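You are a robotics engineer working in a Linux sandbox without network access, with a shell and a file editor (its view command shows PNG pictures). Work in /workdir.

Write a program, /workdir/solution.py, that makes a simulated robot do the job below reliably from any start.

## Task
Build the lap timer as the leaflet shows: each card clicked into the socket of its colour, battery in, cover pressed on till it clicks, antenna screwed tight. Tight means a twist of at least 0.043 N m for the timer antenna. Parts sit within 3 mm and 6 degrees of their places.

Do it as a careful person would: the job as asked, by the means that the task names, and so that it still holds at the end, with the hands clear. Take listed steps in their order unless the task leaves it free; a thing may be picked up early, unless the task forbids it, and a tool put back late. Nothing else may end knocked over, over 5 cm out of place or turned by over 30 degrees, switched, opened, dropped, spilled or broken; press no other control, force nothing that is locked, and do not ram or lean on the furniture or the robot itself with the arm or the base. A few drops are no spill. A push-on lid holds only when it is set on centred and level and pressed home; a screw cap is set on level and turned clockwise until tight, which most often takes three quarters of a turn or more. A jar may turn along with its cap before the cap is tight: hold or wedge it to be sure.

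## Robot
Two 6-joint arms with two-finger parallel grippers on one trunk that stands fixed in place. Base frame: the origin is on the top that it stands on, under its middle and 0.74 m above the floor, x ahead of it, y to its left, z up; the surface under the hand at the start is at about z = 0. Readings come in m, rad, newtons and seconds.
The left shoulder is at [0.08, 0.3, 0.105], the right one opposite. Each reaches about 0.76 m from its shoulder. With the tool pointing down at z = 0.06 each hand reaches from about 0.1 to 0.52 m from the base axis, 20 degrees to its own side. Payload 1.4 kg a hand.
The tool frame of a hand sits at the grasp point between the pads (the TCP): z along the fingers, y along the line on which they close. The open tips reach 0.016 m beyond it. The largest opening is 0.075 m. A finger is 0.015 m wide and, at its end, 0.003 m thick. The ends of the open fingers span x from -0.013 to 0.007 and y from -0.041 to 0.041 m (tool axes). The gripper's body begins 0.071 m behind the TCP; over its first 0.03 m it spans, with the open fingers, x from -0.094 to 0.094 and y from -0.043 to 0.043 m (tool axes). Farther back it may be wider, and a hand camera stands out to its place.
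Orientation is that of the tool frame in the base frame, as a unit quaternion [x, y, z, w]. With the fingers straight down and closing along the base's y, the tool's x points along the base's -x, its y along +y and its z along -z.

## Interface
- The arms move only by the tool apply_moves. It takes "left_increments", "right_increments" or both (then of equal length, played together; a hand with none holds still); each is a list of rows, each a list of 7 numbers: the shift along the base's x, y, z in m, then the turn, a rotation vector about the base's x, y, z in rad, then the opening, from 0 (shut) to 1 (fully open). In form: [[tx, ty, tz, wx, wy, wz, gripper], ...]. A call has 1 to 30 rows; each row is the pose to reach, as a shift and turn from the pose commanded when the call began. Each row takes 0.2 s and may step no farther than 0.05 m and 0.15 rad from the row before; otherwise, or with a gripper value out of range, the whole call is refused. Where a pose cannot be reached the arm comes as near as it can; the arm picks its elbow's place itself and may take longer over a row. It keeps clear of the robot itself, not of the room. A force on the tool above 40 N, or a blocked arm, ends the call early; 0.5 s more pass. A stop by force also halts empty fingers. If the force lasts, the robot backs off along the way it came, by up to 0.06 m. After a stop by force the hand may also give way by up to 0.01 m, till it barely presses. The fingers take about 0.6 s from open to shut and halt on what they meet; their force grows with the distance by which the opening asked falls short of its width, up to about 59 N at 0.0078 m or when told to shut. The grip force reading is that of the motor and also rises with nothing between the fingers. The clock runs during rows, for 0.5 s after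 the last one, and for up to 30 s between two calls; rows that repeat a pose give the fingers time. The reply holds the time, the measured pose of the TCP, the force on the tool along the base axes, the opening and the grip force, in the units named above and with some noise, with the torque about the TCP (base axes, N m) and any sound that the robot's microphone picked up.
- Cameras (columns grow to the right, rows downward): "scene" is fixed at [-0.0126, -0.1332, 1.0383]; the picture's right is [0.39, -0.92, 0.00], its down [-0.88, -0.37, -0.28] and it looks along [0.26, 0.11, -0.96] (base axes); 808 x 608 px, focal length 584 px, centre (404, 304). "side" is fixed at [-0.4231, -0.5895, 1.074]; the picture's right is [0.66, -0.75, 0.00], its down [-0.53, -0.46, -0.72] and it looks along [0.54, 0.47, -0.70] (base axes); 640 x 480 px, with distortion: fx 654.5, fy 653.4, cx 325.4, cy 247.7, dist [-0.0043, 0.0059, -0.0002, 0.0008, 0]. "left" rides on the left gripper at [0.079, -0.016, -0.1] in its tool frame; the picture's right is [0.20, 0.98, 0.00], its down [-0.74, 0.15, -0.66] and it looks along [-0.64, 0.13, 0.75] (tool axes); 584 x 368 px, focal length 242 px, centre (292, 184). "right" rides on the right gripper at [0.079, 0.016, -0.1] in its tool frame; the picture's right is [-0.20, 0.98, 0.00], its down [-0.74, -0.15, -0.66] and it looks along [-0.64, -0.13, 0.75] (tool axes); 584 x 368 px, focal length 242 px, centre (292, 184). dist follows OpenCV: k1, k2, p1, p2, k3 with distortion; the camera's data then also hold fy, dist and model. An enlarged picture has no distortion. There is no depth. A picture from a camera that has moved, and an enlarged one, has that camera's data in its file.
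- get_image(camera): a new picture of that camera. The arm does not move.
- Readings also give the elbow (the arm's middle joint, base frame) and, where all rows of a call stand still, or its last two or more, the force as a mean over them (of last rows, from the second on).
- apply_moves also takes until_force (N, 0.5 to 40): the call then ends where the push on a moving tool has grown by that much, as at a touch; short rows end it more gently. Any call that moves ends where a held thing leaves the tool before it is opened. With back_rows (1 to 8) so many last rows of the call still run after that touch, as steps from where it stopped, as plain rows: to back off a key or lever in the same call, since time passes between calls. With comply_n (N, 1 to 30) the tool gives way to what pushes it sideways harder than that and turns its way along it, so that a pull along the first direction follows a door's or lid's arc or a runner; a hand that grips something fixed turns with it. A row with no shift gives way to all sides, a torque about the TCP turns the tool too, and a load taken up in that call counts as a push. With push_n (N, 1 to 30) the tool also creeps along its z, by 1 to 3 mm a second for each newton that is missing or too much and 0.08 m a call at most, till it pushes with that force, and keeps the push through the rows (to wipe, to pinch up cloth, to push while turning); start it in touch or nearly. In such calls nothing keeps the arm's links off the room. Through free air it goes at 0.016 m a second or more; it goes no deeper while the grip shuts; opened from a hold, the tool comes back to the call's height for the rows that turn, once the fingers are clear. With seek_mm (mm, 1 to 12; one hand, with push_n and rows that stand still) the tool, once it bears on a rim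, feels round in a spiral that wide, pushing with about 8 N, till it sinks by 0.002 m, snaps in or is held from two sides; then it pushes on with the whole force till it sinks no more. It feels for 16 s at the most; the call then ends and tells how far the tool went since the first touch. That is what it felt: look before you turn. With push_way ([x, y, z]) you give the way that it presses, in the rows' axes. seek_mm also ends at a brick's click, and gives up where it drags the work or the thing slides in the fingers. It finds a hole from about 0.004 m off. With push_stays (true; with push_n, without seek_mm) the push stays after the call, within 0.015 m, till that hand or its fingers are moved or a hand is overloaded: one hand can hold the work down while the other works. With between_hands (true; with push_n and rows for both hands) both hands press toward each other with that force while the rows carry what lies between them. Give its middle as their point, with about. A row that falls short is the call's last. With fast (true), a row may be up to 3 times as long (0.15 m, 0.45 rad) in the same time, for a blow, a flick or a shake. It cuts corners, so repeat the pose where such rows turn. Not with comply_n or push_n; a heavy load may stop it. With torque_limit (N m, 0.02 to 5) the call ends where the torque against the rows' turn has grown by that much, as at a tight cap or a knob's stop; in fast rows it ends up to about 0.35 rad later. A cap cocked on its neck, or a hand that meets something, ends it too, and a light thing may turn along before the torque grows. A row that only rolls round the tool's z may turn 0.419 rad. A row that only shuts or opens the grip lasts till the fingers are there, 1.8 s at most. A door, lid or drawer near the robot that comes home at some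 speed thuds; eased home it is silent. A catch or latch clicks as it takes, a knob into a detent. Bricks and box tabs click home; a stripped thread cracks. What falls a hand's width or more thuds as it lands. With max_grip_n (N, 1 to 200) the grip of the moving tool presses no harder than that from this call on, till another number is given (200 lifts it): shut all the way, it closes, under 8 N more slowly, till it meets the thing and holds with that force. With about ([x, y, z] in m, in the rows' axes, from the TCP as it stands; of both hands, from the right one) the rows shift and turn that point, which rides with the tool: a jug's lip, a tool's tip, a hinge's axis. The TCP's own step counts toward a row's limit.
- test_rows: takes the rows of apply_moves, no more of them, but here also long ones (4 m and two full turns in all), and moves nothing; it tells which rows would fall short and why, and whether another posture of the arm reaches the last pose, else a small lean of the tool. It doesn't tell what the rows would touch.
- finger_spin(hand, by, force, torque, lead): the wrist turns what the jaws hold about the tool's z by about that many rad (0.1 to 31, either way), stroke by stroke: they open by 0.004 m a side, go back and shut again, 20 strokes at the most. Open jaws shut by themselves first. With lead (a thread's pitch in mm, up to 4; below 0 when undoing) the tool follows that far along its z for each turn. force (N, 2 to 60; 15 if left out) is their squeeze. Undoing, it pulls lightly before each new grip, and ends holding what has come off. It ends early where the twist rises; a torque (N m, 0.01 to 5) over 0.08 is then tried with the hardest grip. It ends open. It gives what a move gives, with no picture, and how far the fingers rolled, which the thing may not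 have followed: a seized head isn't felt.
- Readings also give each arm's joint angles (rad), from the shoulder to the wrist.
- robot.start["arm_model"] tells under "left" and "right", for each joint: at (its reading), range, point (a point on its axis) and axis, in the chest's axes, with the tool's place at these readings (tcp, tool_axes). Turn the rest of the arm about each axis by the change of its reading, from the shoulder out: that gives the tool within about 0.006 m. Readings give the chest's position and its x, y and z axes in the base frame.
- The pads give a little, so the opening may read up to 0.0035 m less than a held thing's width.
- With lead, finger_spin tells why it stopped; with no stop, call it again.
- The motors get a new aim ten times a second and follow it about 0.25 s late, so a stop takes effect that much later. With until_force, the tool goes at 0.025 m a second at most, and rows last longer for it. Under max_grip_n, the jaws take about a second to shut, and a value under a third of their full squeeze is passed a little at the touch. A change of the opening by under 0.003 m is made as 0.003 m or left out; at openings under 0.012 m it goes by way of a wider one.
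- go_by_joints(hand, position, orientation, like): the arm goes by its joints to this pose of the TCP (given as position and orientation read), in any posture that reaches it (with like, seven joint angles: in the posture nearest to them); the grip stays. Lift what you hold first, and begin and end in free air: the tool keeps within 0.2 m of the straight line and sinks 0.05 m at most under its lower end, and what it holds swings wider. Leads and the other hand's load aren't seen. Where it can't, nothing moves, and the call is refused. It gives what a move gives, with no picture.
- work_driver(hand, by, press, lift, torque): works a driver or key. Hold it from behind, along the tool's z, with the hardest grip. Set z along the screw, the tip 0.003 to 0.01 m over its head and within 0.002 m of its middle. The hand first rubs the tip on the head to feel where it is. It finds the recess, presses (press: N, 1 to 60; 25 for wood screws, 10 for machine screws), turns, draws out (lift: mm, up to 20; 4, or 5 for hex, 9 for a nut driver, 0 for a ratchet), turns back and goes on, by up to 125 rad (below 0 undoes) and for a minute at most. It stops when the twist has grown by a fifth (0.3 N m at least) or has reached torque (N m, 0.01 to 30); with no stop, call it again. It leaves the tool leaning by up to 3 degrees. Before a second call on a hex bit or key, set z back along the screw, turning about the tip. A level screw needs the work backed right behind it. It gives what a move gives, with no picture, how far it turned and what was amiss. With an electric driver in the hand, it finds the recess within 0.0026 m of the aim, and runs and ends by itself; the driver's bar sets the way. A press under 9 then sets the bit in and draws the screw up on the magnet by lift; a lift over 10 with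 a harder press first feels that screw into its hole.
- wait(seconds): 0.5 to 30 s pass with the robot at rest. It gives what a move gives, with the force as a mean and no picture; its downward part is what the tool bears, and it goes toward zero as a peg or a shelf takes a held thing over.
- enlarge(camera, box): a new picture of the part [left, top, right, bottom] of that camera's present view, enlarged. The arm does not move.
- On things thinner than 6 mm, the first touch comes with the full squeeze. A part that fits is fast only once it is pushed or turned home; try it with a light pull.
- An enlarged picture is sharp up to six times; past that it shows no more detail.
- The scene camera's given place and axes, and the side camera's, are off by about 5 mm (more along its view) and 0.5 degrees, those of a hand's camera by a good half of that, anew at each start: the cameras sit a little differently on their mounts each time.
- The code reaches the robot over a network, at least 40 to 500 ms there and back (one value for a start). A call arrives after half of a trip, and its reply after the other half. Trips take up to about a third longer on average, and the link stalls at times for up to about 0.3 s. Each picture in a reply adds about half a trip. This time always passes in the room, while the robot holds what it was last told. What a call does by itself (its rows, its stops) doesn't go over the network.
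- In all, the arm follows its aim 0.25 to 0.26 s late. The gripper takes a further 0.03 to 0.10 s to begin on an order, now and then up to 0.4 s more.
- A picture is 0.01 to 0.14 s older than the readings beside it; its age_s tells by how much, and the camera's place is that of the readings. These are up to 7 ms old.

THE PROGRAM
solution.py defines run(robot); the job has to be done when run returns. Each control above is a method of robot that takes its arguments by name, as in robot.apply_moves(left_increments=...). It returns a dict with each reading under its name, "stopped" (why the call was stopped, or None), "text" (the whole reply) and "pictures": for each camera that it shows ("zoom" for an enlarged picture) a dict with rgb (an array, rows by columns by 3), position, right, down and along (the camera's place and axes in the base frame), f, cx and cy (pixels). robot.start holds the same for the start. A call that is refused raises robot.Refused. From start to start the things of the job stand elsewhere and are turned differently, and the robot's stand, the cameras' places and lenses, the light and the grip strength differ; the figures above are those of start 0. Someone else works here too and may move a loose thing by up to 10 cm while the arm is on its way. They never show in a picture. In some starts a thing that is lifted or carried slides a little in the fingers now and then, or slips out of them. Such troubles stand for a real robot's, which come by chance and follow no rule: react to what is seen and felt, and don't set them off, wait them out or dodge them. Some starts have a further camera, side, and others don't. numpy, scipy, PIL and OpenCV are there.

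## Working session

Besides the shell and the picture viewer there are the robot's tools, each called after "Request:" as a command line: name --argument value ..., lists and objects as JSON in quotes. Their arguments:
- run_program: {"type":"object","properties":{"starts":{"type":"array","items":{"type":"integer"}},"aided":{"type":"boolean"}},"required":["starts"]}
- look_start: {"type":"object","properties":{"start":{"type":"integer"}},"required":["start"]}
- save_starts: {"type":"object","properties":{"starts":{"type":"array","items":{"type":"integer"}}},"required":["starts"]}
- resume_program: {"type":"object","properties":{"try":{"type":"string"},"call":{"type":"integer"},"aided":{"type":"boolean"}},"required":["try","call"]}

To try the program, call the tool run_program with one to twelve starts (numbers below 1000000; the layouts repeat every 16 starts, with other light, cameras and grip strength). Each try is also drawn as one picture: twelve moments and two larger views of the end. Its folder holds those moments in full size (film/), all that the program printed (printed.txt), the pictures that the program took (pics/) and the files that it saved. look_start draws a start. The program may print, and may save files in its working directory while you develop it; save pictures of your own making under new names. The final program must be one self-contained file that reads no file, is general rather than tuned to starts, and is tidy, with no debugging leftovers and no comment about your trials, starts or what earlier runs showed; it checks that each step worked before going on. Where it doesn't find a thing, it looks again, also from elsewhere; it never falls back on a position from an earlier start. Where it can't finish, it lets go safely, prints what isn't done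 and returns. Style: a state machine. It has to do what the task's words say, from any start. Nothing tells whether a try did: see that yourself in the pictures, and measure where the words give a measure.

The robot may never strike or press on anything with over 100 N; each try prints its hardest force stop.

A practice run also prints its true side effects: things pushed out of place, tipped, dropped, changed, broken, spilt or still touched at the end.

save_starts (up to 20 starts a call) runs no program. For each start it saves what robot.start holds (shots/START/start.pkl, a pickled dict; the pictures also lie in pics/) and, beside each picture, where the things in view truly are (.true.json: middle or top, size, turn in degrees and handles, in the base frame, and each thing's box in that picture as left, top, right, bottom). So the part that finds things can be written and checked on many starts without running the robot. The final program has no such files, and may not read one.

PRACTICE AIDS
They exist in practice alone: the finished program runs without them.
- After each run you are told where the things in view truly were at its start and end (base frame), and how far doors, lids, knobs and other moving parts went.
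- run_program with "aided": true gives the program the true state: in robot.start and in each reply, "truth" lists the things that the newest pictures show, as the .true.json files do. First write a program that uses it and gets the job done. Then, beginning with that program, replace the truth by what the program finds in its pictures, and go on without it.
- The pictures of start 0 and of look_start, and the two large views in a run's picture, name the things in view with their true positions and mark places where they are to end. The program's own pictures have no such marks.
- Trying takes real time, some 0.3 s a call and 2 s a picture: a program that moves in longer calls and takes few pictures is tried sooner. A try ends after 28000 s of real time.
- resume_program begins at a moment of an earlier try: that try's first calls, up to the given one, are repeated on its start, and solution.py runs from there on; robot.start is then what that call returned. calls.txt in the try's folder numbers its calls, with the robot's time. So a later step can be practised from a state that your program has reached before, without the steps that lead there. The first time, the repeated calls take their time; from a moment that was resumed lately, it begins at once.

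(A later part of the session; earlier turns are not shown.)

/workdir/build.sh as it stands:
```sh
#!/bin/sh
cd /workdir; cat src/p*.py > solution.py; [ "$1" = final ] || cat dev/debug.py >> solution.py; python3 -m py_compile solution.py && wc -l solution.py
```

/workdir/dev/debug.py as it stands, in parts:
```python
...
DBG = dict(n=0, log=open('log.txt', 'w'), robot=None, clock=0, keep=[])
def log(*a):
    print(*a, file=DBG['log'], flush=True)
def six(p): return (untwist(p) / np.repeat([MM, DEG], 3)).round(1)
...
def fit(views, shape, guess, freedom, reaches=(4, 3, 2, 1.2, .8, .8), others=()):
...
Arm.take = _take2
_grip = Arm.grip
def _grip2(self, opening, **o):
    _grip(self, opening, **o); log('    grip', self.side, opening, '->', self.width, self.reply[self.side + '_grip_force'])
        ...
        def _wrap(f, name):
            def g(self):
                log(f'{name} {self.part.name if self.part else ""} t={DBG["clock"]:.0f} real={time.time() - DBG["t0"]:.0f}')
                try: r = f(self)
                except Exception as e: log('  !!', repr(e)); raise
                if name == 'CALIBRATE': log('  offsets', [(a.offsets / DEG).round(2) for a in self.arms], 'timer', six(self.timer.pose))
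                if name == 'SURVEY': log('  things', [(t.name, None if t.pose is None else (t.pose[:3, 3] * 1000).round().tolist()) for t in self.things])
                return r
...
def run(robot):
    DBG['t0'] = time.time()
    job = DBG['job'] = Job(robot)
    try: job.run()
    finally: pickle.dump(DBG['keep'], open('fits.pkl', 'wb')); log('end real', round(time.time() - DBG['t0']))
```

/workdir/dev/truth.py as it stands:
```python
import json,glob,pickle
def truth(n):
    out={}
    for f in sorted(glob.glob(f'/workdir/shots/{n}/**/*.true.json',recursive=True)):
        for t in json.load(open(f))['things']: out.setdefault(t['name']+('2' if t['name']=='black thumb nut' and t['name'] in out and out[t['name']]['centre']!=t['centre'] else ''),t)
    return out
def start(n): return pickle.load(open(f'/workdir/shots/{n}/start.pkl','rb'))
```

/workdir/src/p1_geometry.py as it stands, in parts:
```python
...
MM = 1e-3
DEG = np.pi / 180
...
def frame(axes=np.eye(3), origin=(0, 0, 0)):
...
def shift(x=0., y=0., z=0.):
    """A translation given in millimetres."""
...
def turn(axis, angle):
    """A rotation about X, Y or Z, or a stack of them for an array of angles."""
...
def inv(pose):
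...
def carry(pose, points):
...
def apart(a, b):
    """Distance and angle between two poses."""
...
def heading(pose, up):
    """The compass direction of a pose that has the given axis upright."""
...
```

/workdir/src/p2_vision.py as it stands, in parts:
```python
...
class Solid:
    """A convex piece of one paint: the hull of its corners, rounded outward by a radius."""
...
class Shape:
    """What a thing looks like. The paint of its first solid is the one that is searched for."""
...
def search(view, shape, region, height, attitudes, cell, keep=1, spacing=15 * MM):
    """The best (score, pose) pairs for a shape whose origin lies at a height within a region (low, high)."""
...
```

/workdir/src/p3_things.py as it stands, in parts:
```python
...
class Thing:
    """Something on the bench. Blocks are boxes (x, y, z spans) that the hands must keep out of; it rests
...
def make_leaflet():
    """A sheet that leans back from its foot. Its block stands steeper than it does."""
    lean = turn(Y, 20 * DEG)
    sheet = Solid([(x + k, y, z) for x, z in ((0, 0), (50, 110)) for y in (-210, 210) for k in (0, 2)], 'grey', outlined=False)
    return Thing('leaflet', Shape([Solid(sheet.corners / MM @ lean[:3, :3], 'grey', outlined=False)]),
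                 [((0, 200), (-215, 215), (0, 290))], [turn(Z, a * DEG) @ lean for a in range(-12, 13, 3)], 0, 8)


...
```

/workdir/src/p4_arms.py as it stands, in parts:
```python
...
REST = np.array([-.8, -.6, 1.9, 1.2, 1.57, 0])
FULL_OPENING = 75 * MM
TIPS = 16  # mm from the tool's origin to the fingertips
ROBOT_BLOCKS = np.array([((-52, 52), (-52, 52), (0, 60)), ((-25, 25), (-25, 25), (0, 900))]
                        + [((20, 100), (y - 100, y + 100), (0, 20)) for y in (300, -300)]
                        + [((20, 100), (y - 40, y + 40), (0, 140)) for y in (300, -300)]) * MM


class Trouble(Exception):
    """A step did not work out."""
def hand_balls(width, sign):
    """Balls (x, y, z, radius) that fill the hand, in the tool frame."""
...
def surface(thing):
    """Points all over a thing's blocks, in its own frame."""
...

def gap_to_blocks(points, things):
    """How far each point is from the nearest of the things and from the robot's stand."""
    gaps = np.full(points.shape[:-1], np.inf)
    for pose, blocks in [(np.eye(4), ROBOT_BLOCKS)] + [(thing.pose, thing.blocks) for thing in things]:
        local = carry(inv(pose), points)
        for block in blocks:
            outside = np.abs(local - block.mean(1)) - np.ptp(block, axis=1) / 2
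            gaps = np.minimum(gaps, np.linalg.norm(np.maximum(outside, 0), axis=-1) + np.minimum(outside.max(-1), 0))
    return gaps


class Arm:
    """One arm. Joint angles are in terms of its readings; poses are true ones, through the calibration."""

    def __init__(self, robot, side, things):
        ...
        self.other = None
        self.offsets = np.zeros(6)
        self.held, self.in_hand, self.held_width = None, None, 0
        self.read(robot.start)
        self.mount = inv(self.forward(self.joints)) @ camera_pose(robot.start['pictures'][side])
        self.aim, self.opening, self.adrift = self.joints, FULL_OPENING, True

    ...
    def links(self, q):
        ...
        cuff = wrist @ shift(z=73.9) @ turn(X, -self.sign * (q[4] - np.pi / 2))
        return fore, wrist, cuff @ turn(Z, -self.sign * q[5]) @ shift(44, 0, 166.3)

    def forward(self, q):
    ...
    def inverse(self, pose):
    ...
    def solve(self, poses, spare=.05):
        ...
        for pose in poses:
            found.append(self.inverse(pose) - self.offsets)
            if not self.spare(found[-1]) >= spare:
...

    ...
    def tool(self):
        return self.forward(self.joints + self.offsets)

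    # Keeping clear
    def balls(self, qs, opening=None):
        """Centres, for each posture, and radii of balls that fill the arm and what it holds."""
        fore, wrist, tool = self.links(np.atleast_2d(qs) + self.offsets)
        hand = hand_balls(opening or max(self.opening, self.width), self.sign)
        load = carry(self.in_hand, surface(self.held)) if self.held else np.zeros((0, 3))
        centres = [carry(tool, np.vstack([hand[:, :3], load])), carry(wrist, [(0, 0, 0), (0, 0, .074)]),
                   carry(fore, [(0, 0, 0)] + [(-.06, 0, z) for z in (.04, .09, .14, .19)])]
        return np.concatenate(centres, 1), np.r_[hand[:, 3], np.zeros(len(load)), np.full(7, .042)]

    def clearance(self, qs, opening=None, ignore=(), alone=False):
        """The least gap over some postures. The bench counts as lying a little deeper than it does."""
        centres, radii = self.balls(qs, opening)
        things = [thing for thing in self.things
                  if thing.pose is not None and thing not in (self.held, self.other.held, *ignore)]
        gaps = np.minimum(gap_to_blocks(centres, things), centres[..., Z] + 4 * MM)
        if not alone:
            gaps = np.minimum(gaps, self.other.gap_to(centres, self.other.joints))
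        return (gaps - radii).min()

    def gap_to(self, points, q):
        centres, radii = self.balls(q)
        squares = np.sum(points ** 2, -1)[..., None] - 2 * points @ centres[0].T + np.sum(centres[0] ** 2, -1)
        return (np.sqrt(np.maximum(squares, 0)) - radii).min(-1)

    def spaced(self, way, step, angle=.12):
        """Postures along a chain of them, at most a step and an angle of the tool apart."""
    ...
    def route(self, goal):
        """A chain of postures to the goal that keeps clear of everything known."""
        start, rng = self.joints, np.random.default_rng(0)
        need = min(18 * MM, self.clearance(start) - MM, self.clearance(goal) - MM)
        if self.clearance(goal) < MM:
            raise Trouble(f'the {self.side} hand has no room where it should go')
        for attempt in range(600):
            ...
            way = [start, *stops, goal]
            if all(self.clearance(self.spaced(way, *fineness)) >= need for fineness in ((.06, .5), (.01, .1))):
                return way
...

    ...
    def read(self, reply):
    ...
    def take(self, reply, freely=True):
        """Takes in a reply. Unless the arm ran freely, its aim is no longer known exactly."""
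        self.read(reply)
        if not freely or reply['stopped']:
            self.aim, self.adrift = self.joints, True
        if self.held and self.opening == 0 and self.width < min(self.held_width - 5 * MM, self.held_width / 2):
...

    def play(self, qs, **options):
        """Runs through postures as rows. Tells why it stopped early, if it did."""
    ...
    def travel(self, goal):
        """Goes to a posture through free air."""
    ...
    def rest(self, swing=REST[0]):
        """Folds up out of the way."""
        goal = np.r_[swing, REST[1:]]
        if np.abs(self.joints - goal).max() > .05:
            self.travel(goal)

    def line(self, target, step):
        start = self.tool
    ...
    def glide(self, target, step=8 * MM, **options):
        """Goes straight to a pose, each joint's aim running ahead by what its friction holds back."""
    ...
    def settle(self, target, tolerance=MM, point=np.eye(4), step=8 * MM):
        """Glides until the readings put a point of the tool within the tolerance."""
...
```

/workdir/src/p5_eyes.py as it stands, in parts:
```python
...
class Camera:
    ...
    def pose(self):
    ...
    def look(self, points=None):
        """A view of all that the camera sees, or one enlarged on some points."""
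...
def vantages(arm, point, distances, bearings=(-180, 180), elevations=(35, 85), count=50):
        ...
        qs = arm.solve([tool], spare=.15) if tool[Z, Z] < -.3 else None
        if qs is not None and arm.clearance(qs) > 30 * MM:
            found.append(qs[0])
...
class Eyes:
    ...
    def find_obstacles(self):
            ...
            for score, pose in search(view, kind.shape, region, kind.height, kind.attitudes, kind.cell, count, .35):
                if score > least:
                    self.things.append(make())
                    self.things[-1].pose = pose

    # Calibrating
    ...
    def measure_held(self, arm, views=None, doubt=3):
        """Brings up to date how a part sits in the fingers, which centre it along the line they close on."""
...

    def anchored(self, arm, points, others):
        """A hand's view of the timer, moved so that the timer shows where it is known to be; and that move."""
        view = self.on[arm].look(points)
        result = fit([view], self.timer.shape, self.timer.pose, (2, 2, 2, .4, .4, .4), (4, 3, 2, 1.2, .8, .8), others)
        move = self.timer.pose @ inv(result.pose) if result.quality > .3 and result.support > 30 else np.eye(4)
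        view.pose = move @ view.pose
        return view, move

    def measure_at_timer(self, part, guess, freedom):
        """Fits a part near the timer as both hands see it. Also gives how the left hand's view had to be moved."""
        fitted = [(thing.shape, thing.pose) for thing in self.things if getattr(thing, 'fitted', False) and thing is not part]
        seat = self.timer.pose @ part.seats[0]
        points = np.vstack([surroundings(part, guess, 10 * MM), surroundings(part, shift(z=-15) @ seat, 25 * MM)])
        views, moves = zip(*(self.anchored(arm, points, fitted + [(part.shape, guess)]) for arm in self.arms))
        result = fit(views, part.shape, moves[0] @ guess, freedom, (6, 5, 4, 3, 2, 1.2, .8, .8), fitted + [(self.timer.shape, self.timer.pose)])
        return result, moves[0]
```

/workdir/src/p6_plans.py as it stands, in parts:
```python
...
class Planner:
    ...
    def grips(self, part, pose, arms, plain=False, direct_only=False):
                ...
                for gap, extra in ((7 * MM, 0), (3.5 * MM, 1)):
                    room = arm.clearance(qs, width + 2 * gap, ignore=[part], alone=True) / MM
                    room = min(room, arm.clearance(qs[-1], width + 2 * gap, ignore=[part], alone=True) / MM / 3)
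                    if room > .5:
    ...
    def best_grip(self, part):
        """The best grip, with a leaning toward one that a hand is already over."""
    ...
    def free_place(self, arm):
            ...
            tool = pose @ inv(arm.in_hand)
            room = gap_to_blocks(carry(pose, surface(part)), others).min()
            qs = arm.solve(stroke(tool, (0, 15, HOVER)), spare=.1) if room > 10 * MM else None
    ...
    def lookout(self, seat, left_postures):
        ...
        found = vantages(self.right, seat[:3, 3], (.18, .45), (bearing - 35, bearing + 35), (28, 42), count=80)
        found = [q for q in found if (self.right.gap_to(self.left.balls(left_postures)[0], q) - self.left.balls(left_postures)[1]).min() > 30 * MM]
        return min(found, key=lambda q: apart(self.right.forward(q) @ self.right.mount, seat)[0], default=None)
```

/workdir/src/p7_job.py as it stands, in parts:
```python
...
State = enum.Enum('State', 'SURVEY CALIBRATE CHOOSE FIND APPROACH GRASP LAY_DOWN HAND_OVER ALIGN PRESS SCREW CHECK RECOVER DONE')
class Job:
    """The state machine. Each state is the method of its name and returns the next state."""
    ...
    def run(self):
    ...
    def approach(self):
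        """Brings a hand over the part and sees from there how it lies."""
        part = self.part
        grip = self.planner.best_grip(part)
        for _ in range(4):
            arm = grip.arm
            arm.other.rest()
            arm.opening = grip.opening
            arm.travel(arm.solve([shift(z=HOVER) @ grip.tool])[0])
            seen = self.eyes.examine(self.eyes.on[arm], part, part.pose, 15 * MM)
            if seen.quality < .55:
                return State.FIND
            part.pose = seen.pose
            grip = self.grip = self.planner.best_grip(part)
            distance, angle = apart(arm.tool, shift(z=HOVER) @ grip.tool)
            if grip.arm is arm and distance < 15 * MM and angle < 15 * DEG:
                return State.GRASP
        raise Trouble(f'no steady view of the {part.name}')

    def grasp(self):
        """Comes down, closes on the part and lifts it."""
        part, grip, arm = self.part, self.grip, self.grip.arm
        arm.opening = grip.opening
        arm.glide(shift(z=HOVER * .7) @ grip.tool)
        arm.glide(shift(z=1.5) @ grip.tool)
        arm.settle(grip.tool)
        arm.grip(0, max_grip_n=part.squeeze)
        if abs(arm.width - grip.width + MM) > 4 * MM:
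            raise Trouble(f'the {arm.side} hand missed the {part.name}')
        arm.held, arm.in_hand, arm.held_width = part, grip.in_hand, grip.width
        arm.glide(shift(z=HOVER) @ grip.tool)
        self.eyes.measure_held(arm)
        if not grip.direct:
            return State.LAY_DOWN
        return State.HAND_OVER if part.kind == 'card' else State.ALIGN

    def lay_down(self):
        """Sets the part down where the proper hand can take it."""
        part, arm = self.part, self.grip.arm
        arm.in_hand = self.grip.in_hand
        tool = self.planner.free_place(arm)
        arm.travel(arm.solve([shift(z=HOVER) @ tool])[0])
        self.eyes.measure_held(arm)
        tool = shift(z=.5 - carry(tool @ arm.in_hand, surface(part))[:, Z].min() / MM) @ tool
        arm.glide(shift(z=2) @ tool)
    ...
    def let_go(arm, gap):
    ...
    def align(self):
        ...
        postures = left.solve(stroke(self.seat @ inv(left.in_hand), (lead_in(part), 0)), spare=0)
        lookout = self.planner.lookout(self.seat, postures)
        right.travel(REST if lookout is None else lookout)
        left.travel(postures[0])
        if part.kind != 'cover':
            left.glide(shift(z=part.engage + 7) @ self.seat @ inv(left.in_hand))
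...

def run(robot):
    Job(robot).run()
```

```bash
cd /workdir; python3 - <<'E'
def sub(p,*pairs):
    s=open(p).read()
    for a,b in pairs:
        assert s.count(a)==1,(p,a,s.count(a))
        s=s.replace(a,b)
    open(p,'w').write(s)
open('dev/sub.py','w').write('''def sub(p,*pairs):
    p='/workdir/'+p; s=open(p).read()
    for a,b in pairs:
        assert s.count(a)==1,(p,a,s.count(a))
        s=s.replace(a,b)
    open(p,'w').write(s)
''')
sub('src/p3_things.py',('''    """A sheet that leans back from its foot. Its block stands steeper than it does."""
    lean = turn(Y, 20 * DEG)
    sheet = Solid([(x + k, y, z) for x, z in ((0, 0), (50, 110)) for y in (-210, 210) for k in (0, 2)], 'grey', outlined=False)
    return Thing('leaflet', Shape([Solid(sheet.corners / MM @ lean[:3, :3], 'grey', outlined=False)]),
                 [((0, 200), (-215, 215), (0, 290))], [turn(Z, a * DEG) @ lean for a in range(-12, 13, 3)], 0, 8)
''','''    """A sheet that leans back from its foot."""
    sheet = Solid([(x + k, y, z) for x, z in ((0, 0), (50, 110)) for y in (-210, 210) for k in (0, 2)], 'grey')
    blocks = [((.42 * z - 4, 200), (-218, 218), (z, z + 55)) for z in range(0, 275, 55)]
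    return Thing('leaflet', Shape([sheet]), blocks, [turn(Z, a * DEG) for a in range(-12, 13, 3)], 0, 8)
'''))
sub('src/p4_arms.py',
('''ROBOT_BLOCKS = np.array([((-52, 52), (-52, 52), (0, 60)), ((-25, 25), (-25, 25), (0, 900))]
                        + [((20, 100), (y - 100, y + 100), (0, 20)) for y in (300, -300)]
                        + [((20, 100), (y - 40, y + 40), (0, 140)) for y in (300, -300)]) * MM
''','''STAND = np.array([((-52, 52), (-52, 52), (0, 60)), ((-45, 45), (-45, 45), (0, 900))]
                 + [((10, 110), (y - 112, y + 112), (0, 35)) for y in (300, -300)]) * MM
'''),
('(np.eye(4), ROBOT_BLOCKS)','(np.eye(4), STAND)'),
('''    """One arm. Joint angles are in terms of its readings; poses are true ones, through the calibration."""
''','''    """One arm. Joint angles are in terms of its readings. Poses are true ones, through the joints' offsets
    and a correction that its camera has found for the place where the hand is at work."""
'''),
('''        self.offsets = np.zeros(6)
''','''        self.offsets, self.correction = np.zeros(6), np.eye(4)
'''),
('''        return fore, wrist, cuff @ turn''','''        return upper, fore, wrist, cuff @ turn'''),
('''self.inverse(pose) - self.offsets)''','''self.inverse(inv(self.correction) @ pose) - self.offsets)'''),
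('''        return self.forward(self.joints + self.offsets)
''','''        return self.correction @ self.forward(self.joints + self.offsets)
'''),
('''        """Centres, for each posture, and radii of balls that fill the arm and what it holds."""
        fore, wrist, tool = self.links(np.atleast_2d(qs) + self.offsets)
        hand = hand_balls(opening or max(self.opening, self.width), self.sign)
        load = carry(self.in_hand, surface(self.held)) if self.held else np.zeros((0, 3))
        centres = [carry(tool, np.vstack([hand[:, :3], load])), carry(wrist, [(0, 0, 0), (0, 0, .074)]),
                   carry(fore, [(0, 0, 0)] + [(-.06, 0, z) for z in (.04, .09, .14, .19)])]
        return np.concatenate(centres, 1), np.r_[hand[:, 3], np.zeros(len(load)), np.full(7, .042)]
''','''        """Balls (x, y, z, radius), for each posture, that fill the hand with its load, the forearm and the upper arm."""
        upper, fore, wrist, tool = self.correction @ np.array(self.links(np.atleast_2d(qs) + self.offsets))
        hand = hand_balls(opening or max(self.opening, self.width), self.sign)
        if self.held:
            hand = np.vstack([hand, np.pad(carry(self.in_hand, surface(self.held)), ((0, 0), (0, 1)))])
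        post = np.tile(shift(60, 300 * self.sign), (len(tool), 1, 1))
        groups = ([(tool, hand)],
                  [(wrist, [(0, 0, z, .046) for z in (0, .04, .074)]),
                   (fore, [(0, 0, 0, .055)] + [(-.06, 0, z, .042) for z in (.04, .09, .14, .19)])],
                  [(upper, [(0, 0, z, .05) for z in (.05, .09, .13, .17, .21)]), (post, [(0, 0, z, .066) for z in (.03, .07, .105)])])
        return [np.concatenate([np.dstack([carry(link, np.array(balls)[:, :3]), np.tile(np.array(balls)[:, 3], (len(link), 1))])
                                for link, balls in group], 1) for group in groups]
'''),
('''        centres, radii = self.balls(qs, opening)
        things = [thing for thing in self.things
                  if thing.pose is not None and thing not in (self.held, self.other.held, *ignore)]
        gaps = np.minimum(gap_to_blocks(centres, things), centres[..., Z] + 4 * MM)
        if not alone:
            gaps = np.minimum(gaps, self.other.gap_to(centres, self.other.joints))
        return (gaps - radii).min()

    def gap_to(self, points, q):
        centres, radii = self.balls(q)
        squares = np.sum(points ** 2, -1)[..., None] - 2 * points @ centres[0].T + np.sum(centres[0] ** 2, -1)
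        return (np.sqrt(np.maximum(squares, 0)) - radii).min(-1)
''','''        hand, forearm, upper_arm = self.balls(qs, opening)
        balls = np.hstack([hand, forearm])
        things = [thing for thing in self.things
                  if thing.pose is not None and thing not in (self.held, self.other.held, *ignore)]
        gaps = np.minimum(gap_to_blocks(balls[..., :3], things), balls[..., Z] + 4 * MM) - balls[..., 3]
        least = min(gaps.min(), gap_between(hand, upper_arm))
        return least if alone else min(least, gap_between(balls, np.hstack(self.other.balls(self.other.joints))))
'''),
('''class Arm:
''','''def gap_between(these, those):
    """The least gap between two sets of balls, posture by posture."""
    a, b = these[..., :3], np.swapaxes(those[..., :3], 1, 2)
    squares = np.sum(a ** 2, 2, keepdims=True) - 2 * a @ b + np.sum(b ** 2, 1, keepdims=True)
    return (np.sqrt(np.maximum(squares, 0)) - these[..., 3:] - those[:, None, :, 3]).min()


class Arm:
'''),
('''        goal = np.r_[swing, REST[1:]]
        if np.abs(self.joints - goal).max() > .05:
            self.travel(goal)
''','''        goal = np.r_[swing, REST[1:]]
        if np.abs(self.joints - goal).max() > .05:
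            self.travel(goal)
        self.correction = np.eye(4)
'''),
('''        self.read(reply)
        if not freely''','''        self.read(reply)
        self.heard += ''.join(line for line in reply['text'].splitlines() if line.startswith('heard'))
        if not freely'''),
('''self.aim, self.opening, self.adrift = self.joints, FULL_OPENING, True''','''self.aim, self.opening, self.adrift, self.heard = self.joints, FULL_OPENING, True, ""'''.replace('""',"''")),
)
sub('src/p6_plans.py',
('''        found = [q for q in found if (self.right.gap_to(self.left.balls(left_postures)[0], q) - self.left.balls(left_postures)[1]).min() > 30 * MM]
''','''        busy = np.hstack(self.left.balls(left_postures))
        found = [q for q in found if gap_between(busy, np.hstack(self.right.balls(q))) > 30 * MM]
'''))
sub('src/p5_eyes.py',
('''                if score > least:
                    self.things.append(make())
                    self.things[-1].pose = pose
''','''                if score > least:
                    self.things.append(make())
                    self.things[-1].pose = fit([view], kind.shape, pose, (10, 10, .1, .1, .1, 3), (20, 15, 10, 6, 4)).pose
'''),
('''    def anchored(self, arm, points, others):
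        """A hand's view of the timer, moved so that the timer shows where it is known to be; and that move."""
        view = self.on[arm].look(points)
        result = fit([view], self.timer.shape, self.timer.pose, (2, 2, 2, .4, .4, .4), (4, 3, 2, 1.2, .8, .8), others)
        move = self.timer.pose @ inv(result.pose) if result.quality > .3 and result.support > 30 else np.eye(4)
        view.pose = move @ view.pose
        return view, move
''','''    def anchored(self, arm, points, others):
        """A hand's view of the timer. The arm is corrected so that the timer shows where it is known to be."""
        view = self.on[arm].look(points)
        result = fit([view], self.timer.shape, self.timer.pose, (2, 2, 2, .4, .4, .4), (4, 3, 2, 1.2, .8, .8), others)
        if result.quality > .3 and result.support > 30:
            arm.correction = self.timer.pose @ inv(result.pose) @ arm.correction
            view.pose = self.on[arm].pose
        return view
'''),
('''        """Fits a part near the timer as both hands see it. Also gives how the left hand's view had to be moved."""
''','''        """Fits a part near the timer as both hands see it."""
'''),
('''        views, moves = zip(*(self.anchored(arm, points, fitted + [(part.shape, guess)]) for arm in self.arms))
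        result = fit(views, part.shape, moves[0] @ guess, freedom, (6, 5, 4, 3, 2, 1.2, .8, .8), fitted + [(self.timer.shape, self.timer.pose)])
        return result, moves[0]
''','''        views = [self.anchored(arm, points, fitted + [(part.shape, guess)]) for arm in self.arms]
        guess = next((arm.tool @ arm.in_hand for arm in self.arms if arm.held), guess)
        return fit(views, part.shape, guess, freedom, (6, 5, 4, 3, 2, 1.2, .8, .8), fitted + [(self.timer.shape, self.timer.pose)])
'''))
s=open('src/p7_job.py').read()
a=s.index("        for _ in range(4):\n            closing"); b=s.index("def run(robot)")
s=s[:a]+'''        for _ in range(4):
            closing = np.abs(left.in_hand[Y, :3]) > .7
            seen = self.eyes.measure_at_timer(part, left.tool @ left.in_hand, np.r_[np.where(closing, 1, 4), np.where(closing, 6, 1.5)])
            if seen.quality < .4:
                raise Trouble(f'the {part.name} is not seen in the hand')
            left.in_hand = inv(left.tool) @ seen.pose
            distance, angle = apart(seen.pose, shift(z=part.engage + 5) @ self.seat)
            if distance < 3.5 * MM and angle < 2 * DEG:
                return State.SCREW if part.kind == 'antenna' else State.PRESS
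            left.settle(self.over_seat(max(self.height() - 2, part.engage + 5)), 2 * MM)
            left.settle(self.over_seat(part.engage + 5), 2 * MM)
        raise Trouble(f'the {part.name} does not line up')

    def over_seat(self, height):
        """The left tool's pose that holds the part so many mm above its seat."""
        return shift(z=height) @ self.seat @ inv(self.left.in_hand)

    def height(self):
        """How many mm the part in the left hand is above its seat."""
        return ((self.left.tool @ self.left.in_hand)[Z, 3] - self.seat[Z, 3]) / MM

    def press(self):
        part, left = self.part, self.left
        left.settle(self.over_seat(part.engage + 2), .5 * MM, left.in_hand)
        left.glide(self.over_seat(0), 2 * MM)
        log('   down', six(inv(self.seat) @ left.tool @ left.in_hand), left.reply['left_force'])
        left.play([left.aim] * 10, push_n=20 if part.kind != 'battery' else 6)
        log('   pushed', six(inv(self.seat) @ left.tool @ left.in_hand), left.reply['left_force'])
        self.let_go(left, 4 * MM)
        left.glide(shift(z=35) @ left.tool)
        return State.CHECK

    def screw(self):
        part, left = self.part, self.left
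        left.settle(self.over_seat(part.engage + 2), .5 * MM, left.in_hand)
        left.glide(self.over_seat(0), 2 * MM)
        log('   down', six(inv(self.seat) @ left.tool @ left.in_hand), left.reply['left_force'])
        left.play([left.aim] * 5, push_n=3)
        log('   pushed', six(inv(self.seat) @ left.tool @ left.in_hand), left.reply['left_force'])
        self.eyes.measure_at_timer(part, left.tool @ left.in_hand, (1, 1, 1, 2, 2, 2))
        left.held = None
        for _ in range(3):
            reply = self.robot.finger_spin(hand='left', by=6, force=10, torque=.06, lead=1)
            left.take(reply, False)
            log('   spun', six(inv(self.seat) @ left.tool @ left.in_hand), reply['left_force'], reply['left_torque'], reply['left_width'])
            self.eyes.measure_at_timer(part, self.seat, (3, 3, 3, 5, 5, 5))
        return State.DONE

    def check(self):
        part = self.part
        seen = self.eyes.measure_at_timer(part, self.seat, (3, 3, 3, 5, 5, 5))
        log('   check', seen.quality, six(inv(self.seat) @ seen.pose))
        part.pose, part.fitted = self.seat, True
        return State.CHOOSE


'''+s[b:]
open('src/p7_job.py','w').write(s)
sub('src/p7_job.py',('''            part.pose = seen.pose
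''','''            drift = seen.pose[:3, 3] - part.pose[:3, 3]
            local = frame(origin=-drift * (1 if np.linalg.norm(drift[:2]) < 15 * MM else np.array([0, 0, 1])))
            part.pose, arm.correction = local @ seen.pose, local @ arm.correction
'''),
('''        self.eyes.measure_held(arm)
        if not grip.direct:''','''        self.eyes.measure_held(arm)
        arm.correction = np.eye(4)
        if not grip.direct:'''),
('''        part = self.part
        grip = self.planner.best_grip(part)
''','''        part = self.part
        for arm in self.arms:
            arm.correction = np.eye(4)
        grip = self.planner.best_grip(part)
'''))
sub('dev/debug.py',('''    job = DBG['job'] = Job(robot)
''','''    job = DBG['job'] = Job(robot)
    _choose = job.choose
    def choose():
        job.parts = [p for p in job.parts if not any(k in p.name for k in SKIP)]
        return _choose()
    job.choose = choose
'''),("def log(*a):","SKIP = ()\ndef log(*a):"),
('''_grip = Arm.grip
''','''_play = Arm.play
def _play2(self, qs, **o):
    DBG.setdefault('plays', []).append(dict(side=self.side, clock=DBG['clock'], qs=np.array(qs), start=self.joints, other=self.other.joints, offsets=self.offsets, correction=self.correction, things=[(t.name, t.pose) for t in self.things], held=self.held and (self.held.name, self.in_hand), opening=self.opening))
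    return _play(self, qs, **o)
Arm.play = _play2
_grip = Arm.grip
'''),
("finally: pickle.dump(DBG['keep'], open('fits.pkl', 'wb'));","finally: pickle.dump(DBG['keep'], open('fits.pkl', 'wb')); pickle.dump(DBG['plays'], open('plays.pkl', 'wb'));"),
("None if t.pose is None else (t.pose[:3, 3] * 1000).round().tolist())","None if t.pose is None else (t.pose[:3, 3] * 1000).round().astype(int).tolist() + [round(heading(t.pose, Z) / DEG)])"))
E
sed -i "s/^SKIP = .*/SKIP = ('card',)/" dev/debug.py; ./build.sh; cat dev/pl1.py
```

```text
1409 solution.py
from load import *
from truth import *
import os
class R:
    class Refused(Exception): pass
def setup(n):
    r=R(); r.start=start(n); job=Job(r); tr={}
    for k in range(n%16,56,16): tr={**truth(k),**tr}
    for a in job.arms: a.joints=a.aim=REST.copy()
    for t in job.things:
        if t is job.timer: continue
        w=[x for name,x in tr.items() if t.name.split()[0] in name and 'broken' not in name and 'leaflet' not in name and 'thumb' not in name]
        if not w: print('no truth',t.name); continue
        w=w[0]; t.pose=frame(origin=(*w['centre'][:2],t.height))@turn(Z,w['yaw']*DEG)
        if getattr(t,'kind','')=='card':
            t.pose=t.pose@shift(-3.7)
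            if w['tilt']!=90: t.pose[2,3]=w['centre'][2]+.001
    for name,w in tr.items():
        if 'leaflet' in name: t=make_leaflet(); t.pose=frame(origin=(*w['centre'][:2],0))@turn(Z,(w['yaw']+90)*DEG)@shift(-97)@turn(Y,20*DEG); job.things.append(t)
        if 'guard' in name: t=make_rig(); t.pose=frame(origin=(*w['centre'][:2],.1)); job.things.append(t)
    TM=pickle.load(open('timers.pkl','rb')) if os.path.exists('timers.pkl') else {}
    if n%16 not in TM:
        best=[]
        for k in range(n%16,56,16):
          for cam in ('scene','side'):
            p=start(k)['pictures'][cam]; v=View(p,white_balance([p]),camera_pose(p)); best+=search(v,job.timer.shape,BENCH_AREA,0,job.timer.attitudes,job.timer.cell)
        P=max(best,key=lambda b:b[0])[1]; TM[n%16]=P@turn(Z,np.pi); pickle.dump(TM,open('timers.pkl','wb'))
    job.timer.pose=TM[n%16]
    return job
def simulate(job):
    out=''; pl=job.planner
    for part in job.parts:
        if part.pose is None: continue
        out+=f' |{part.name[:3]}'
        try:
            for k in range(4):
                g=pl.best_grip(part); arm=g.arm; out+=f' {arm.side[0].upper()}{g.score:.0f}'+('' if g.tool[2,2]<-.99 else 't')
                arm.opening=arm.width=g.opening; q=arm.solve([shift(z=HOVER)@g.tool])[0]; arm.route(q); arm.joints=q
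                arm.held,arm.in_hand=part,g.in_hand; arm.opening=0; arm.width=g.width
                if g.direct: break
                tool=pl.free_place(arm); arm.route(arm.solve([shift(z=HOVER)@tool])[0]); part.pose=tool@g.in_hand; arm.held=None; arm.joints=REST
            L,Rr=job.arms
            if part.kind=='card':
                a,b=pl.meeting(); Rr.route(a); Rr.joints=a; L.opening=L.width=.026; L.route(b); L.joints=b; Rr.held=None; Rr.joints=Rr.solve([Rr.tool@shift(z=-STANDOFF)])[0]; L.held,L.in_hand=part,inv(FACE_GRIP); L.opening=0; L.width=.011
            seat=pl.seat_for(part,L.in_hand); qs=L.solve(stroke(seat@inv(L.in_hand),(lead_in(part),0)),spare=0); q=pl.lookout(seat,qs)
            if q is None: out+=' NOLOOK'
            else: Rr.route(q); Rr.joints=q
            L.route(qs[0]); part.pose=seat; part.fitted=True
        except Trouble as e: out+=f' !!{e}'
        for a in job.arms: a.held=None; a.joints=REST
    return out
if __name__=='__main__':
  for n in map(int,sys.argv[1:]):
    job=setup(n); t0=time.time()
    print(n,job.timer.pose[:2,3].round(2),[len(vantages(a,job.timer.pose[:3,3],(.2,.28 if a.sign>0 else .38))) for a in job.arms],simulate(job),f'{time.time()-t0:.0f}s',flush=True)
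```

Request:
run_program --starts '[4]'

```text
start 4: the program ran to its end; ended at 131 s after 62 calls; force stops 0; side effects: t battery is still touched; picture: runs/015_start4/film.png
truly, at the start (base frame, m): timer battery middle [0.164, 0.064, 0.011], turned 97.0 degrees; red receiver card middle [0.15, -0.002, 0.006], turned -23.0 degrees; yellow receiver card middle [0.442, -0.291, 0.006], turned -69.0 degrees; green receiver card middle [0.364, -0.118, 0.006], turned -153.0 degrees; blue receiver card middle [0.114, -0.147, 0.006], turned 47.0 degrees; white controller card middle [0.368, 0.007, 0.006], turned 105.0 degrees; timer cover middle [0.415, -0.19, 0.019], turned -3.0 degrees; timer antenna middle [0.417, 0.259, 0.045], turned -94.0 degrees; black thumb nut middle [0.325, -0.306, 0.11], turned -90.0 degrees; propeller guard middle [0.325, -0.388, 0.111], turned -90.0 degrees; spinner nut middle [0.325, -0.388, 0.086], turned -90.0 degrees; broken red propeller middle [0.334, -0.382, 0.071], turned -145.0 degrees; card holder middle [0.411, 0.164, 0.007], turned -94.0 degrees; black thumb nut middle [0.325, -0.47, 0.11], turned -90.0 degrees; lap timer leaflet middle [0.579, 0.101, 0.133], turned -85.0 degrees; thrust rig leaflet middle [0.624, -0.52, 0.133], turned -90.0 degrees
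truly, at the end (base frame, m): timer battery middle [0.236, 0.059, 0.067], turned 93.0 degrees; red receiver card middle [0.15, -0.002, 0.006], turned -23.0 degrees; yellow receiver card middle [0.442, -0.291, 0.006], turned -69.0 degrees; green receiver card middle [0.364, -0.118, 0.006], turned -153.0 degrees; blue receiver card middle [0.114, -0.147, 0.006], turned 47.0 degrees; white controller card middle [0.368, 0.007, 0.006], turned 105.0 degrees; timer cover middle [0.415, -0.19, 0.019], turned -3.0 degrees; timer antenna middle [0.417, 0.259, 0.045], turned -94.0 degrees; black thumb nut middle [0.325, -0.306, 0.11], turned -90.0 degrees; card holder middle [0.411, 0.164, 0.007], turned -94.0 degrees; propeller guard middle [0.325, -0.388, 0.111], turned -90.0 degrees; spinner nut middle [0.325, -0.388, 0.086], turned -90.0 degrees; broken red propeller middle [0.334, -0.382, 0.071], turned -145.0 degrees; lap timer leaflet middle [0.579, 0.101, 0.133], turned -85.0 degrees; black thumb nut middle [0.325, -0.47, 0.11], turned -90.0 degrees
ALIGN: the left arm did not get where it should
```

```bash
cd /workdir; L=runs/015_start4/log.txt; grep -n "fingers" $L | head -3; grep things $L; sed -n '/offsets/,$p' $L | cut -c1-250
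```

```text
2:      fit#0 [1] fingers q 0.00 n 0 moved [0. 0. 0. 0. 0. 0.] at [ 312. -380.  100.]
3:      fit#1 [1] fingers q 0.52 n 51 moved [-5.5 -0.1 -0.   0.   0.  -1.2] at [472.   91.4  -0. ]
4:      fit#2 [1] fingers q 0.06 n 6 moved [ 2.6 -0.3  0.  -0.   0.   0.1] at [ 504.  -468.6    0. ]
  things [('timer', [285, 142, 1, -90]), ('holder', [398, 163, 0, 86]), ('red card', [137, 2, 6, -23]), ('yellow card', [427, -282, 6, -69]), ('green card', [348, -116, 6, 27]), ('blue card', [107, -140, 6, -133]), ('white card', [356, 6, 6, 105]), ('battery', [155, 66, 11, 97]), ('cover', [402, -186, 19, 177]), ('antenna', [404, 258, 45, 2]), ('thrust rig', [312, -380, 100, 0]), ('leaflet', [472, 91, 0, 5]), ('leaflet', [504, -469, 0, -6])]
  offsets [array([ 0.16,  0.08,  0.18, -3.62, -0.66, -1.46]), array([-2.02,  0.9 , -0.  , -0.82, -1.72, -1.71])] timer [308.  137.5  -0.   -0.1   0.1 -90.9]
CHOOSE  t=99 real=139
APPROACH battery t=99 real=139
    grip plan left score 10.0 direct True open 0.038 tilt 0 [0.177 0.062 0.027]
      fit#56 [33] battery q 0.78 n 119 moved [ 0.7 -0.1 -3.1 -0.2  0.1  6.8] at [176.1  59.9   7.9]
      fit#57 [33] battery q 0.76 n 115 moved [ 0.2  0.   0.4 -1.   0.1  0.3] at [176.1  60.1   8.2]
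    grip plan left score 10.0 direct True open 0.038 tilt 0 [0.177 0.062 0.027]
GRASP battery t=112 real=152
    grip left 0 -> 0.0232 30.7
      fit#58 [34] battery q 0.96 n 85 moved [ 0.6 -0.2  1.3  0.3 -0.1 -0.2] at [177.4  64.8  50.6]
ALIGN battery t=122 real=164
    note left 128.7 ['left hand out of reach, approached as far as the arm can: row 4 (row 4: the arm would meet the other arm; short by 0.018 m and 0.017 rad)'] None
    note left 130.7 ['left hand out of reach, approached as far as the arm can: row 1 (row 1: the arm would meet the other arm; short by 0.015 m and 0.017 rad)'] None
  !! Trouble('the left arm did not get where it should')
end real 176
```

```bash
cd /workdir; cat > dev/x2.py <<'E'
exec(open('/workdir/dev/load.py').read())
from truth import *
class Rb: start=start(4)
L,R=Arm(Rb,'left',[]),Arm(Rb,'right',[])
P=pickle.load(open('runs/015_start4/plays.pkl','rb'))
def near(qa,qb,oa=.03,ob=.075):
    a=np.hstack(L.balls(qa,oa))[0]; b=np.hstack(R.balls(qb,ob))[0]
    d=np.linalg.norm(a[:,None,:3]-b[None,:,:3],axis=-1)-a[:,None,3]-b[None,:,3]; i,j=np.unravel_index(d.argmin(),d.shape); return round(d.min()*1e3),i,j,(a[i]*1e3).round(),(b[j]*1e3).round()
for p in P[-2:]:
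    print(p['side'],p['start'],p['other'])
    for q in [p['start']]+list(p['qs']): print('  ',near(q,p['other']))
D=pickle.load(open('/workdir/runs/014_start4/self.pkl','rb'))
import re
for qs,t in D:
    if 'other arm' in t: k=int(re.search(r'row (\d+)',t).group(1))-1; print(near(REST,qs[k],.075),near(REST,qs[k-1],.075))
E
python3 dev/x2.py
```

```text
left [ 1.1605  0.1649  1.8917  1.1406  1.5816 -0.2627] [ 0.3564 -0.0976  2.0364  0.8322  0.7791 -0.0438]
   (52, np.int64(2), np.int64(17), array([210.,  -1., 148.,  22.]), array([249., -65., 154.,   2.]))
   (37, np.int64(2), np.int64(16), array([229.,  -7., 158.,  22.]), array([252., -63., 155.,   2.]))
   (28, np.int64(2), np.int64(14), array([248., -10., 161.,  22.]), array([258., -61., 158.,   2.]))
   (27, np.int64(1), np.int64(14), array([243., -14., 164.,  22.]), array([258., -61., 158.,   2.]))
   (26, np.int64(1), np.int64(14), array([263., -13., 167.,  22.]), array([258., -61., 158.,   2.]))
   (28, np.int64(0), np.int64(14), array([258., -11., 170.,  22.]), array([258., -61., 158.,   2.]))
   (36, np.int64(0), np.int64(14), array([277.,  -7., 172.,  22.]), array([258., -61., 158.,   2.]))
left [ 0.9955  0.2834  1.681   1.2213  1.5823 -0.4973] [ 0.3564 -0.0976  2.0364  0.8322  0.7791 -0.0438]
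   (27, np.int64(1), np.int64(14), array([246., -13., 164.,  22.]), array([258., -61., 158.,   2.]))
   (27, np.int64(1), np.int64(14), array([265., -12., 167.,  22.]), array([258., -61., 158.,   2.]))
   (28, np.int64(0), np.int64(14), array([259., -11., 170.,  22.]), array([258., -61., 158.,   2.]))
   (36, np.int64(0), np.int64(14), array([277.,  -7., 172.,  22.]), array([258., -61., 158.,   2.]))
(6, np.int64(81), np.int64(78), array([-30., 207., 323.,  55.]), array([ 32., 123., 300.,  46.])) (15, np.int64(81), np.int64(78), array([-30., 207., 323.,  55.]), array([ 45., 122., 301.,  46.]))
(6, np.int64(81), np.int64(78), array([-30., 207., 323.,  55.]), array([ 60., 151., 313.,  46.])) (16, np.int64(81), np.int64(78), array([-30., 207., 323.,  55.]), array([ 71., 149., 313.,  46.]))
(23, np.int64(81), np.int64(78), array([-30., 207., 323.,  55.]), array([ 28.,  98., 310.,  46.])) (29, np.int64(81), np.int64(78), array([-30., 207., 323.,  55.]), array([ 38.,  98., 310.,  46.]))
```

```bash
cd /workdir; python3 - <<'E'
exec(open('dev/sub.py').read())
sub('src/p4_arms.py',
('''def gap_to_blocks(points, things):
    """How far each point is from the nearest of the things and from the robot's stand."""
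    gaps = np.full(points.shape[:-1], np.inf)
    for pose, blocks in [(np.eye(4), STAND)] + [(thing.pose, thing.blocks) for thing in things]:
        local = carry(inv(pose), points)
        for block in blocks:
            outside = np.abs(local - block.mean(1)) - np.ptp(block, axis=1) / 2
            gaps = np.minimum(gaps, np.linalg.norm(np.maximum(outside, 0), axis=-1) + np.minimum(outside.max(-1), 0))
    return gaps
''','''def gaps_to_things(balls, things):
    """How near the balls come to the robot's stand and to each of the things, up to 0.1 m."""
    gaps, balls = [], balls.reshape(-1, 4)
    for pose, blocks in [(np.eye(4), STAND)] + [(thing.pose, thing.blocks) for thing in things]:
        local, low, high = carry(inv(pose), balls[:, :3]), blocks[..., 0], blocks[..., 1]
        near = np.all((local > low.min(0) - .1) & (local < high.max(0) + .1), 1)
        outside = np.maximum(low[:, None] - local[near], local[near] - high[:, None])
        gaps.append(np.min(np.linalg.norm(np.maximum(outside, 0), axis=-1) + np.minimum(outside.max(-1), 0) - balls[near, 3], initial=.1))
    return gaps


def as_balls(points):
    return np.pad(points, ((0, 0), (0, 1)))
'''),
("np.pad(carry(self.in_hand, surface(self.held)), ((0, 0), (0, 1)))","as_balls(carry(self.in_hand, surface(self.held)))"),
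('''    def clearance(self, qs, opening=None, ignore=(), alone=False):
        """The least gap over some postures. The bench counts as lying a little deeper than it does."""
''','''    def gaps(self, qs, opening=None, ignore=(), alone=False):
        """The least gaps, over some postures, to each thing, the bench, the arm itself and the other arm.
        The bench counts as lying a little deeper than it does, the other arm as thicker."""
'''),
('''        gaps = np.minimum(gap_to_blocks(balls[..., :3], things), balls[..., Z] + 4 * MM) - balls[..., 3]
        least = min(gaps.min(), gap_between(hand, upper_arm))
        return least if alone else min(least, gap_between(balls, np.hstack(self.other.balls(self.other.joints))))
''','''        to_other = 1 if alone else gap_between(balls, np.hstack(self.other.balls(self.other.joints))) - ELBOW_ROOM
        return np.r_[gaps_to_things(balls, things), (balls[..., Z] - balls[..., 3]).min() + 4 * MM, gap_between(hand, upper_arm), to_other]

    def clearance(self, qs, **options):
        return self.gaps(qs, **options).min()
'''),
('''        need = min(18 * MM, self.clearance(start) - MM, self.clearance(goal) - MM)
        if self.clearance(goal) < MM:
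''','''        need = np.minimum(self.gaps([start, goal]) - MM, 20 * MM)
        if self.clearance(goal, alone=True) < MM or self.clearance(goal) < MM - ELBOW_ROOM:
'''),
("all(self.clearance(self.spaced(way, *fineness)) >= need for","all(np.all(self.gaps(self.spaced(way, *fineness)) >= need) for"),
("TIPS = 16 ","ELBOW_ROOM = 32 * MM  # the robot keeps its arms about this far apart by itself\nTIPS = 16 "))
sub('src/p6_plans.py',
("room = arm.clearance(qs, width + 2 * gap, ignore","room = arm.clearance(qs, opening=width + 2 * gap, ignore"),
("arm.clearance(qs[-1], width + 2 * gap,","arm.clearance(qs[-1], opening=width + 2 * gap,"),
("room = gap_to_blocks(carry(pose, surface(part)), others).min()","room = min(gaps_to_things(as_balls(carry(pose, surface(part))), others))"),
("np.hstack(self.right.balls(q))) > 30 * MM]","np.hstack(self.right.balls(q))) > ELBOW_ROOM + 20 * MM]"))
sub('src/p5_eyes.py',("arm.clearance(qs) > 30 * MM","arm.clearance(qs) > 22 * MM"))
sub('src/p7_job.py',('''        lookout = self.planner.lookout(self.seat, postures)
        right.travel(REST if lookout is None else lookout)
        left.travel(postures[0])
''','''        right.rest()
        left.travel(postures[0])
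        lookout = self.planner.lookout(self.seat, postures)
        if lookout is not None:
            right.travel(lookout)
'''))
sub('dev/pl1.py',("@shift(-97)@turn(Y,20*DEG)","@shift(-97)"),("""; q=pl.lookout(seat,qs)
            if q is None: out+=' NOLOOK'
            else: Rr.route(q); Rr.joints=q
            L.route(qs[0]); part""","""; Rr.route(REST); Rr.joints=REST; L.route(qs[0]); L.joints=qs[0]; q=pl.lookout(seat,qs)
            if q is None: out+=' NOLOOK'
            else: Rr.route(q); Rr.joints=q
            part"""))
E
./build.sh
```

```text
1419 solution.py
```

Request:
run_program --starts '[4]'

```text
start 4: the program did not end by itself; ended at 20835 s after 10893 calls; force stops 0; side effects: none; picture: runs/016_start4/film.png
truly, at the start (base frame, m): timer battery middle [0.164, 0.064, 0.011], turned 97.0 degrees; red receiver card middle [0.15, -0.002, 0.006], turned -23.0 degrees; yellow receiver card middle [0.442, -0.291, 0.006], turned -69.0 degrees; green receiver card middle [0.364, -0.118, 0.006], turned -153.0 degrees; blue receiver card middle [0.114, -0.147, 0.006], turned 47.0 degrees; white controller card middle [0.368, 0.007, 0.006], turned 105.0 degrees; timer cover middle [0.415, -0.19, 0.019], turned -3.0 degrees; timer antenna middle [0.417, 0.259, 0.045], turned -94.0 degrees; black thumb nut middle [0.325, -0.306, 0.11], turned -90.0 degrees; propeller guard middle [0.325, -0.388, 0.111], turned -90.0 degrees; spinner nut middle [0.325, -0.388, 0.086], turned -90.0 degrees; broken red propeller middle [0.334, -0.382, 0.071], turned -145.0 degrees; card holder middle [0.411, 0.164, 0.007], turned -94.0 degrees; black thumb nut middle [0.325, -0.47, 0.11], turned -90.0 degrees; lap timer leaflet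 middle [0.579, 0.101, 0.133], turned -85.0 degrees; thrust rig leaflet middle [0.624, -0.52, 0.133], turned -90.0 degrees
truly, at the end (base frame, m): timer battery middle [0.295, 0.067, 0.029], turned 90.0 degrees; red receiver card middle [0.15, -0.002, 0.006], turned -23.0 degrees; yellow receiver card middle [0.442, -0.291, 0.006], turned -69.0 degrees; green receiver card middle [0.364, -0.118, 0.006], turned -153.0 degrees; blue receiver card middle [0.114, -0.147, 0.006], turned 47.0 degrees; white controller card middle [0.368, 0.007, 0.006], turned 105.0 degrees; timer cover middle [0.415, -0.19, 0.019], turned -3.0 degrees; timer antenna middle [0.417, 0.259, 0.045], turned -94.0 degrees; black thumb nut middle [0.325, -0.306, 0.11], turned -90.0 degrees; broken red propeller middle [0.334, -0.382, 0.071], turned -145.0 degrees; spinner nut middle [0.325, -0.388, 0.086], turned -90.0 degrees; propeller guard middle [0.325, -0.388, 0.111], turned -90.0 degrees; black thumb nut middle [0.325, -0.47, 0.11], turned -90.0 degrees; lap timer leaflet middle [0.579, 0.101, 0.133], turned -85.0 degrees; card holder middle [0.411, 0.164, 0.007], turned -94.0 degrees; thrust rig leaflet middle [0.624, -0.52, 0.133], turned -90.0 degrees
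```

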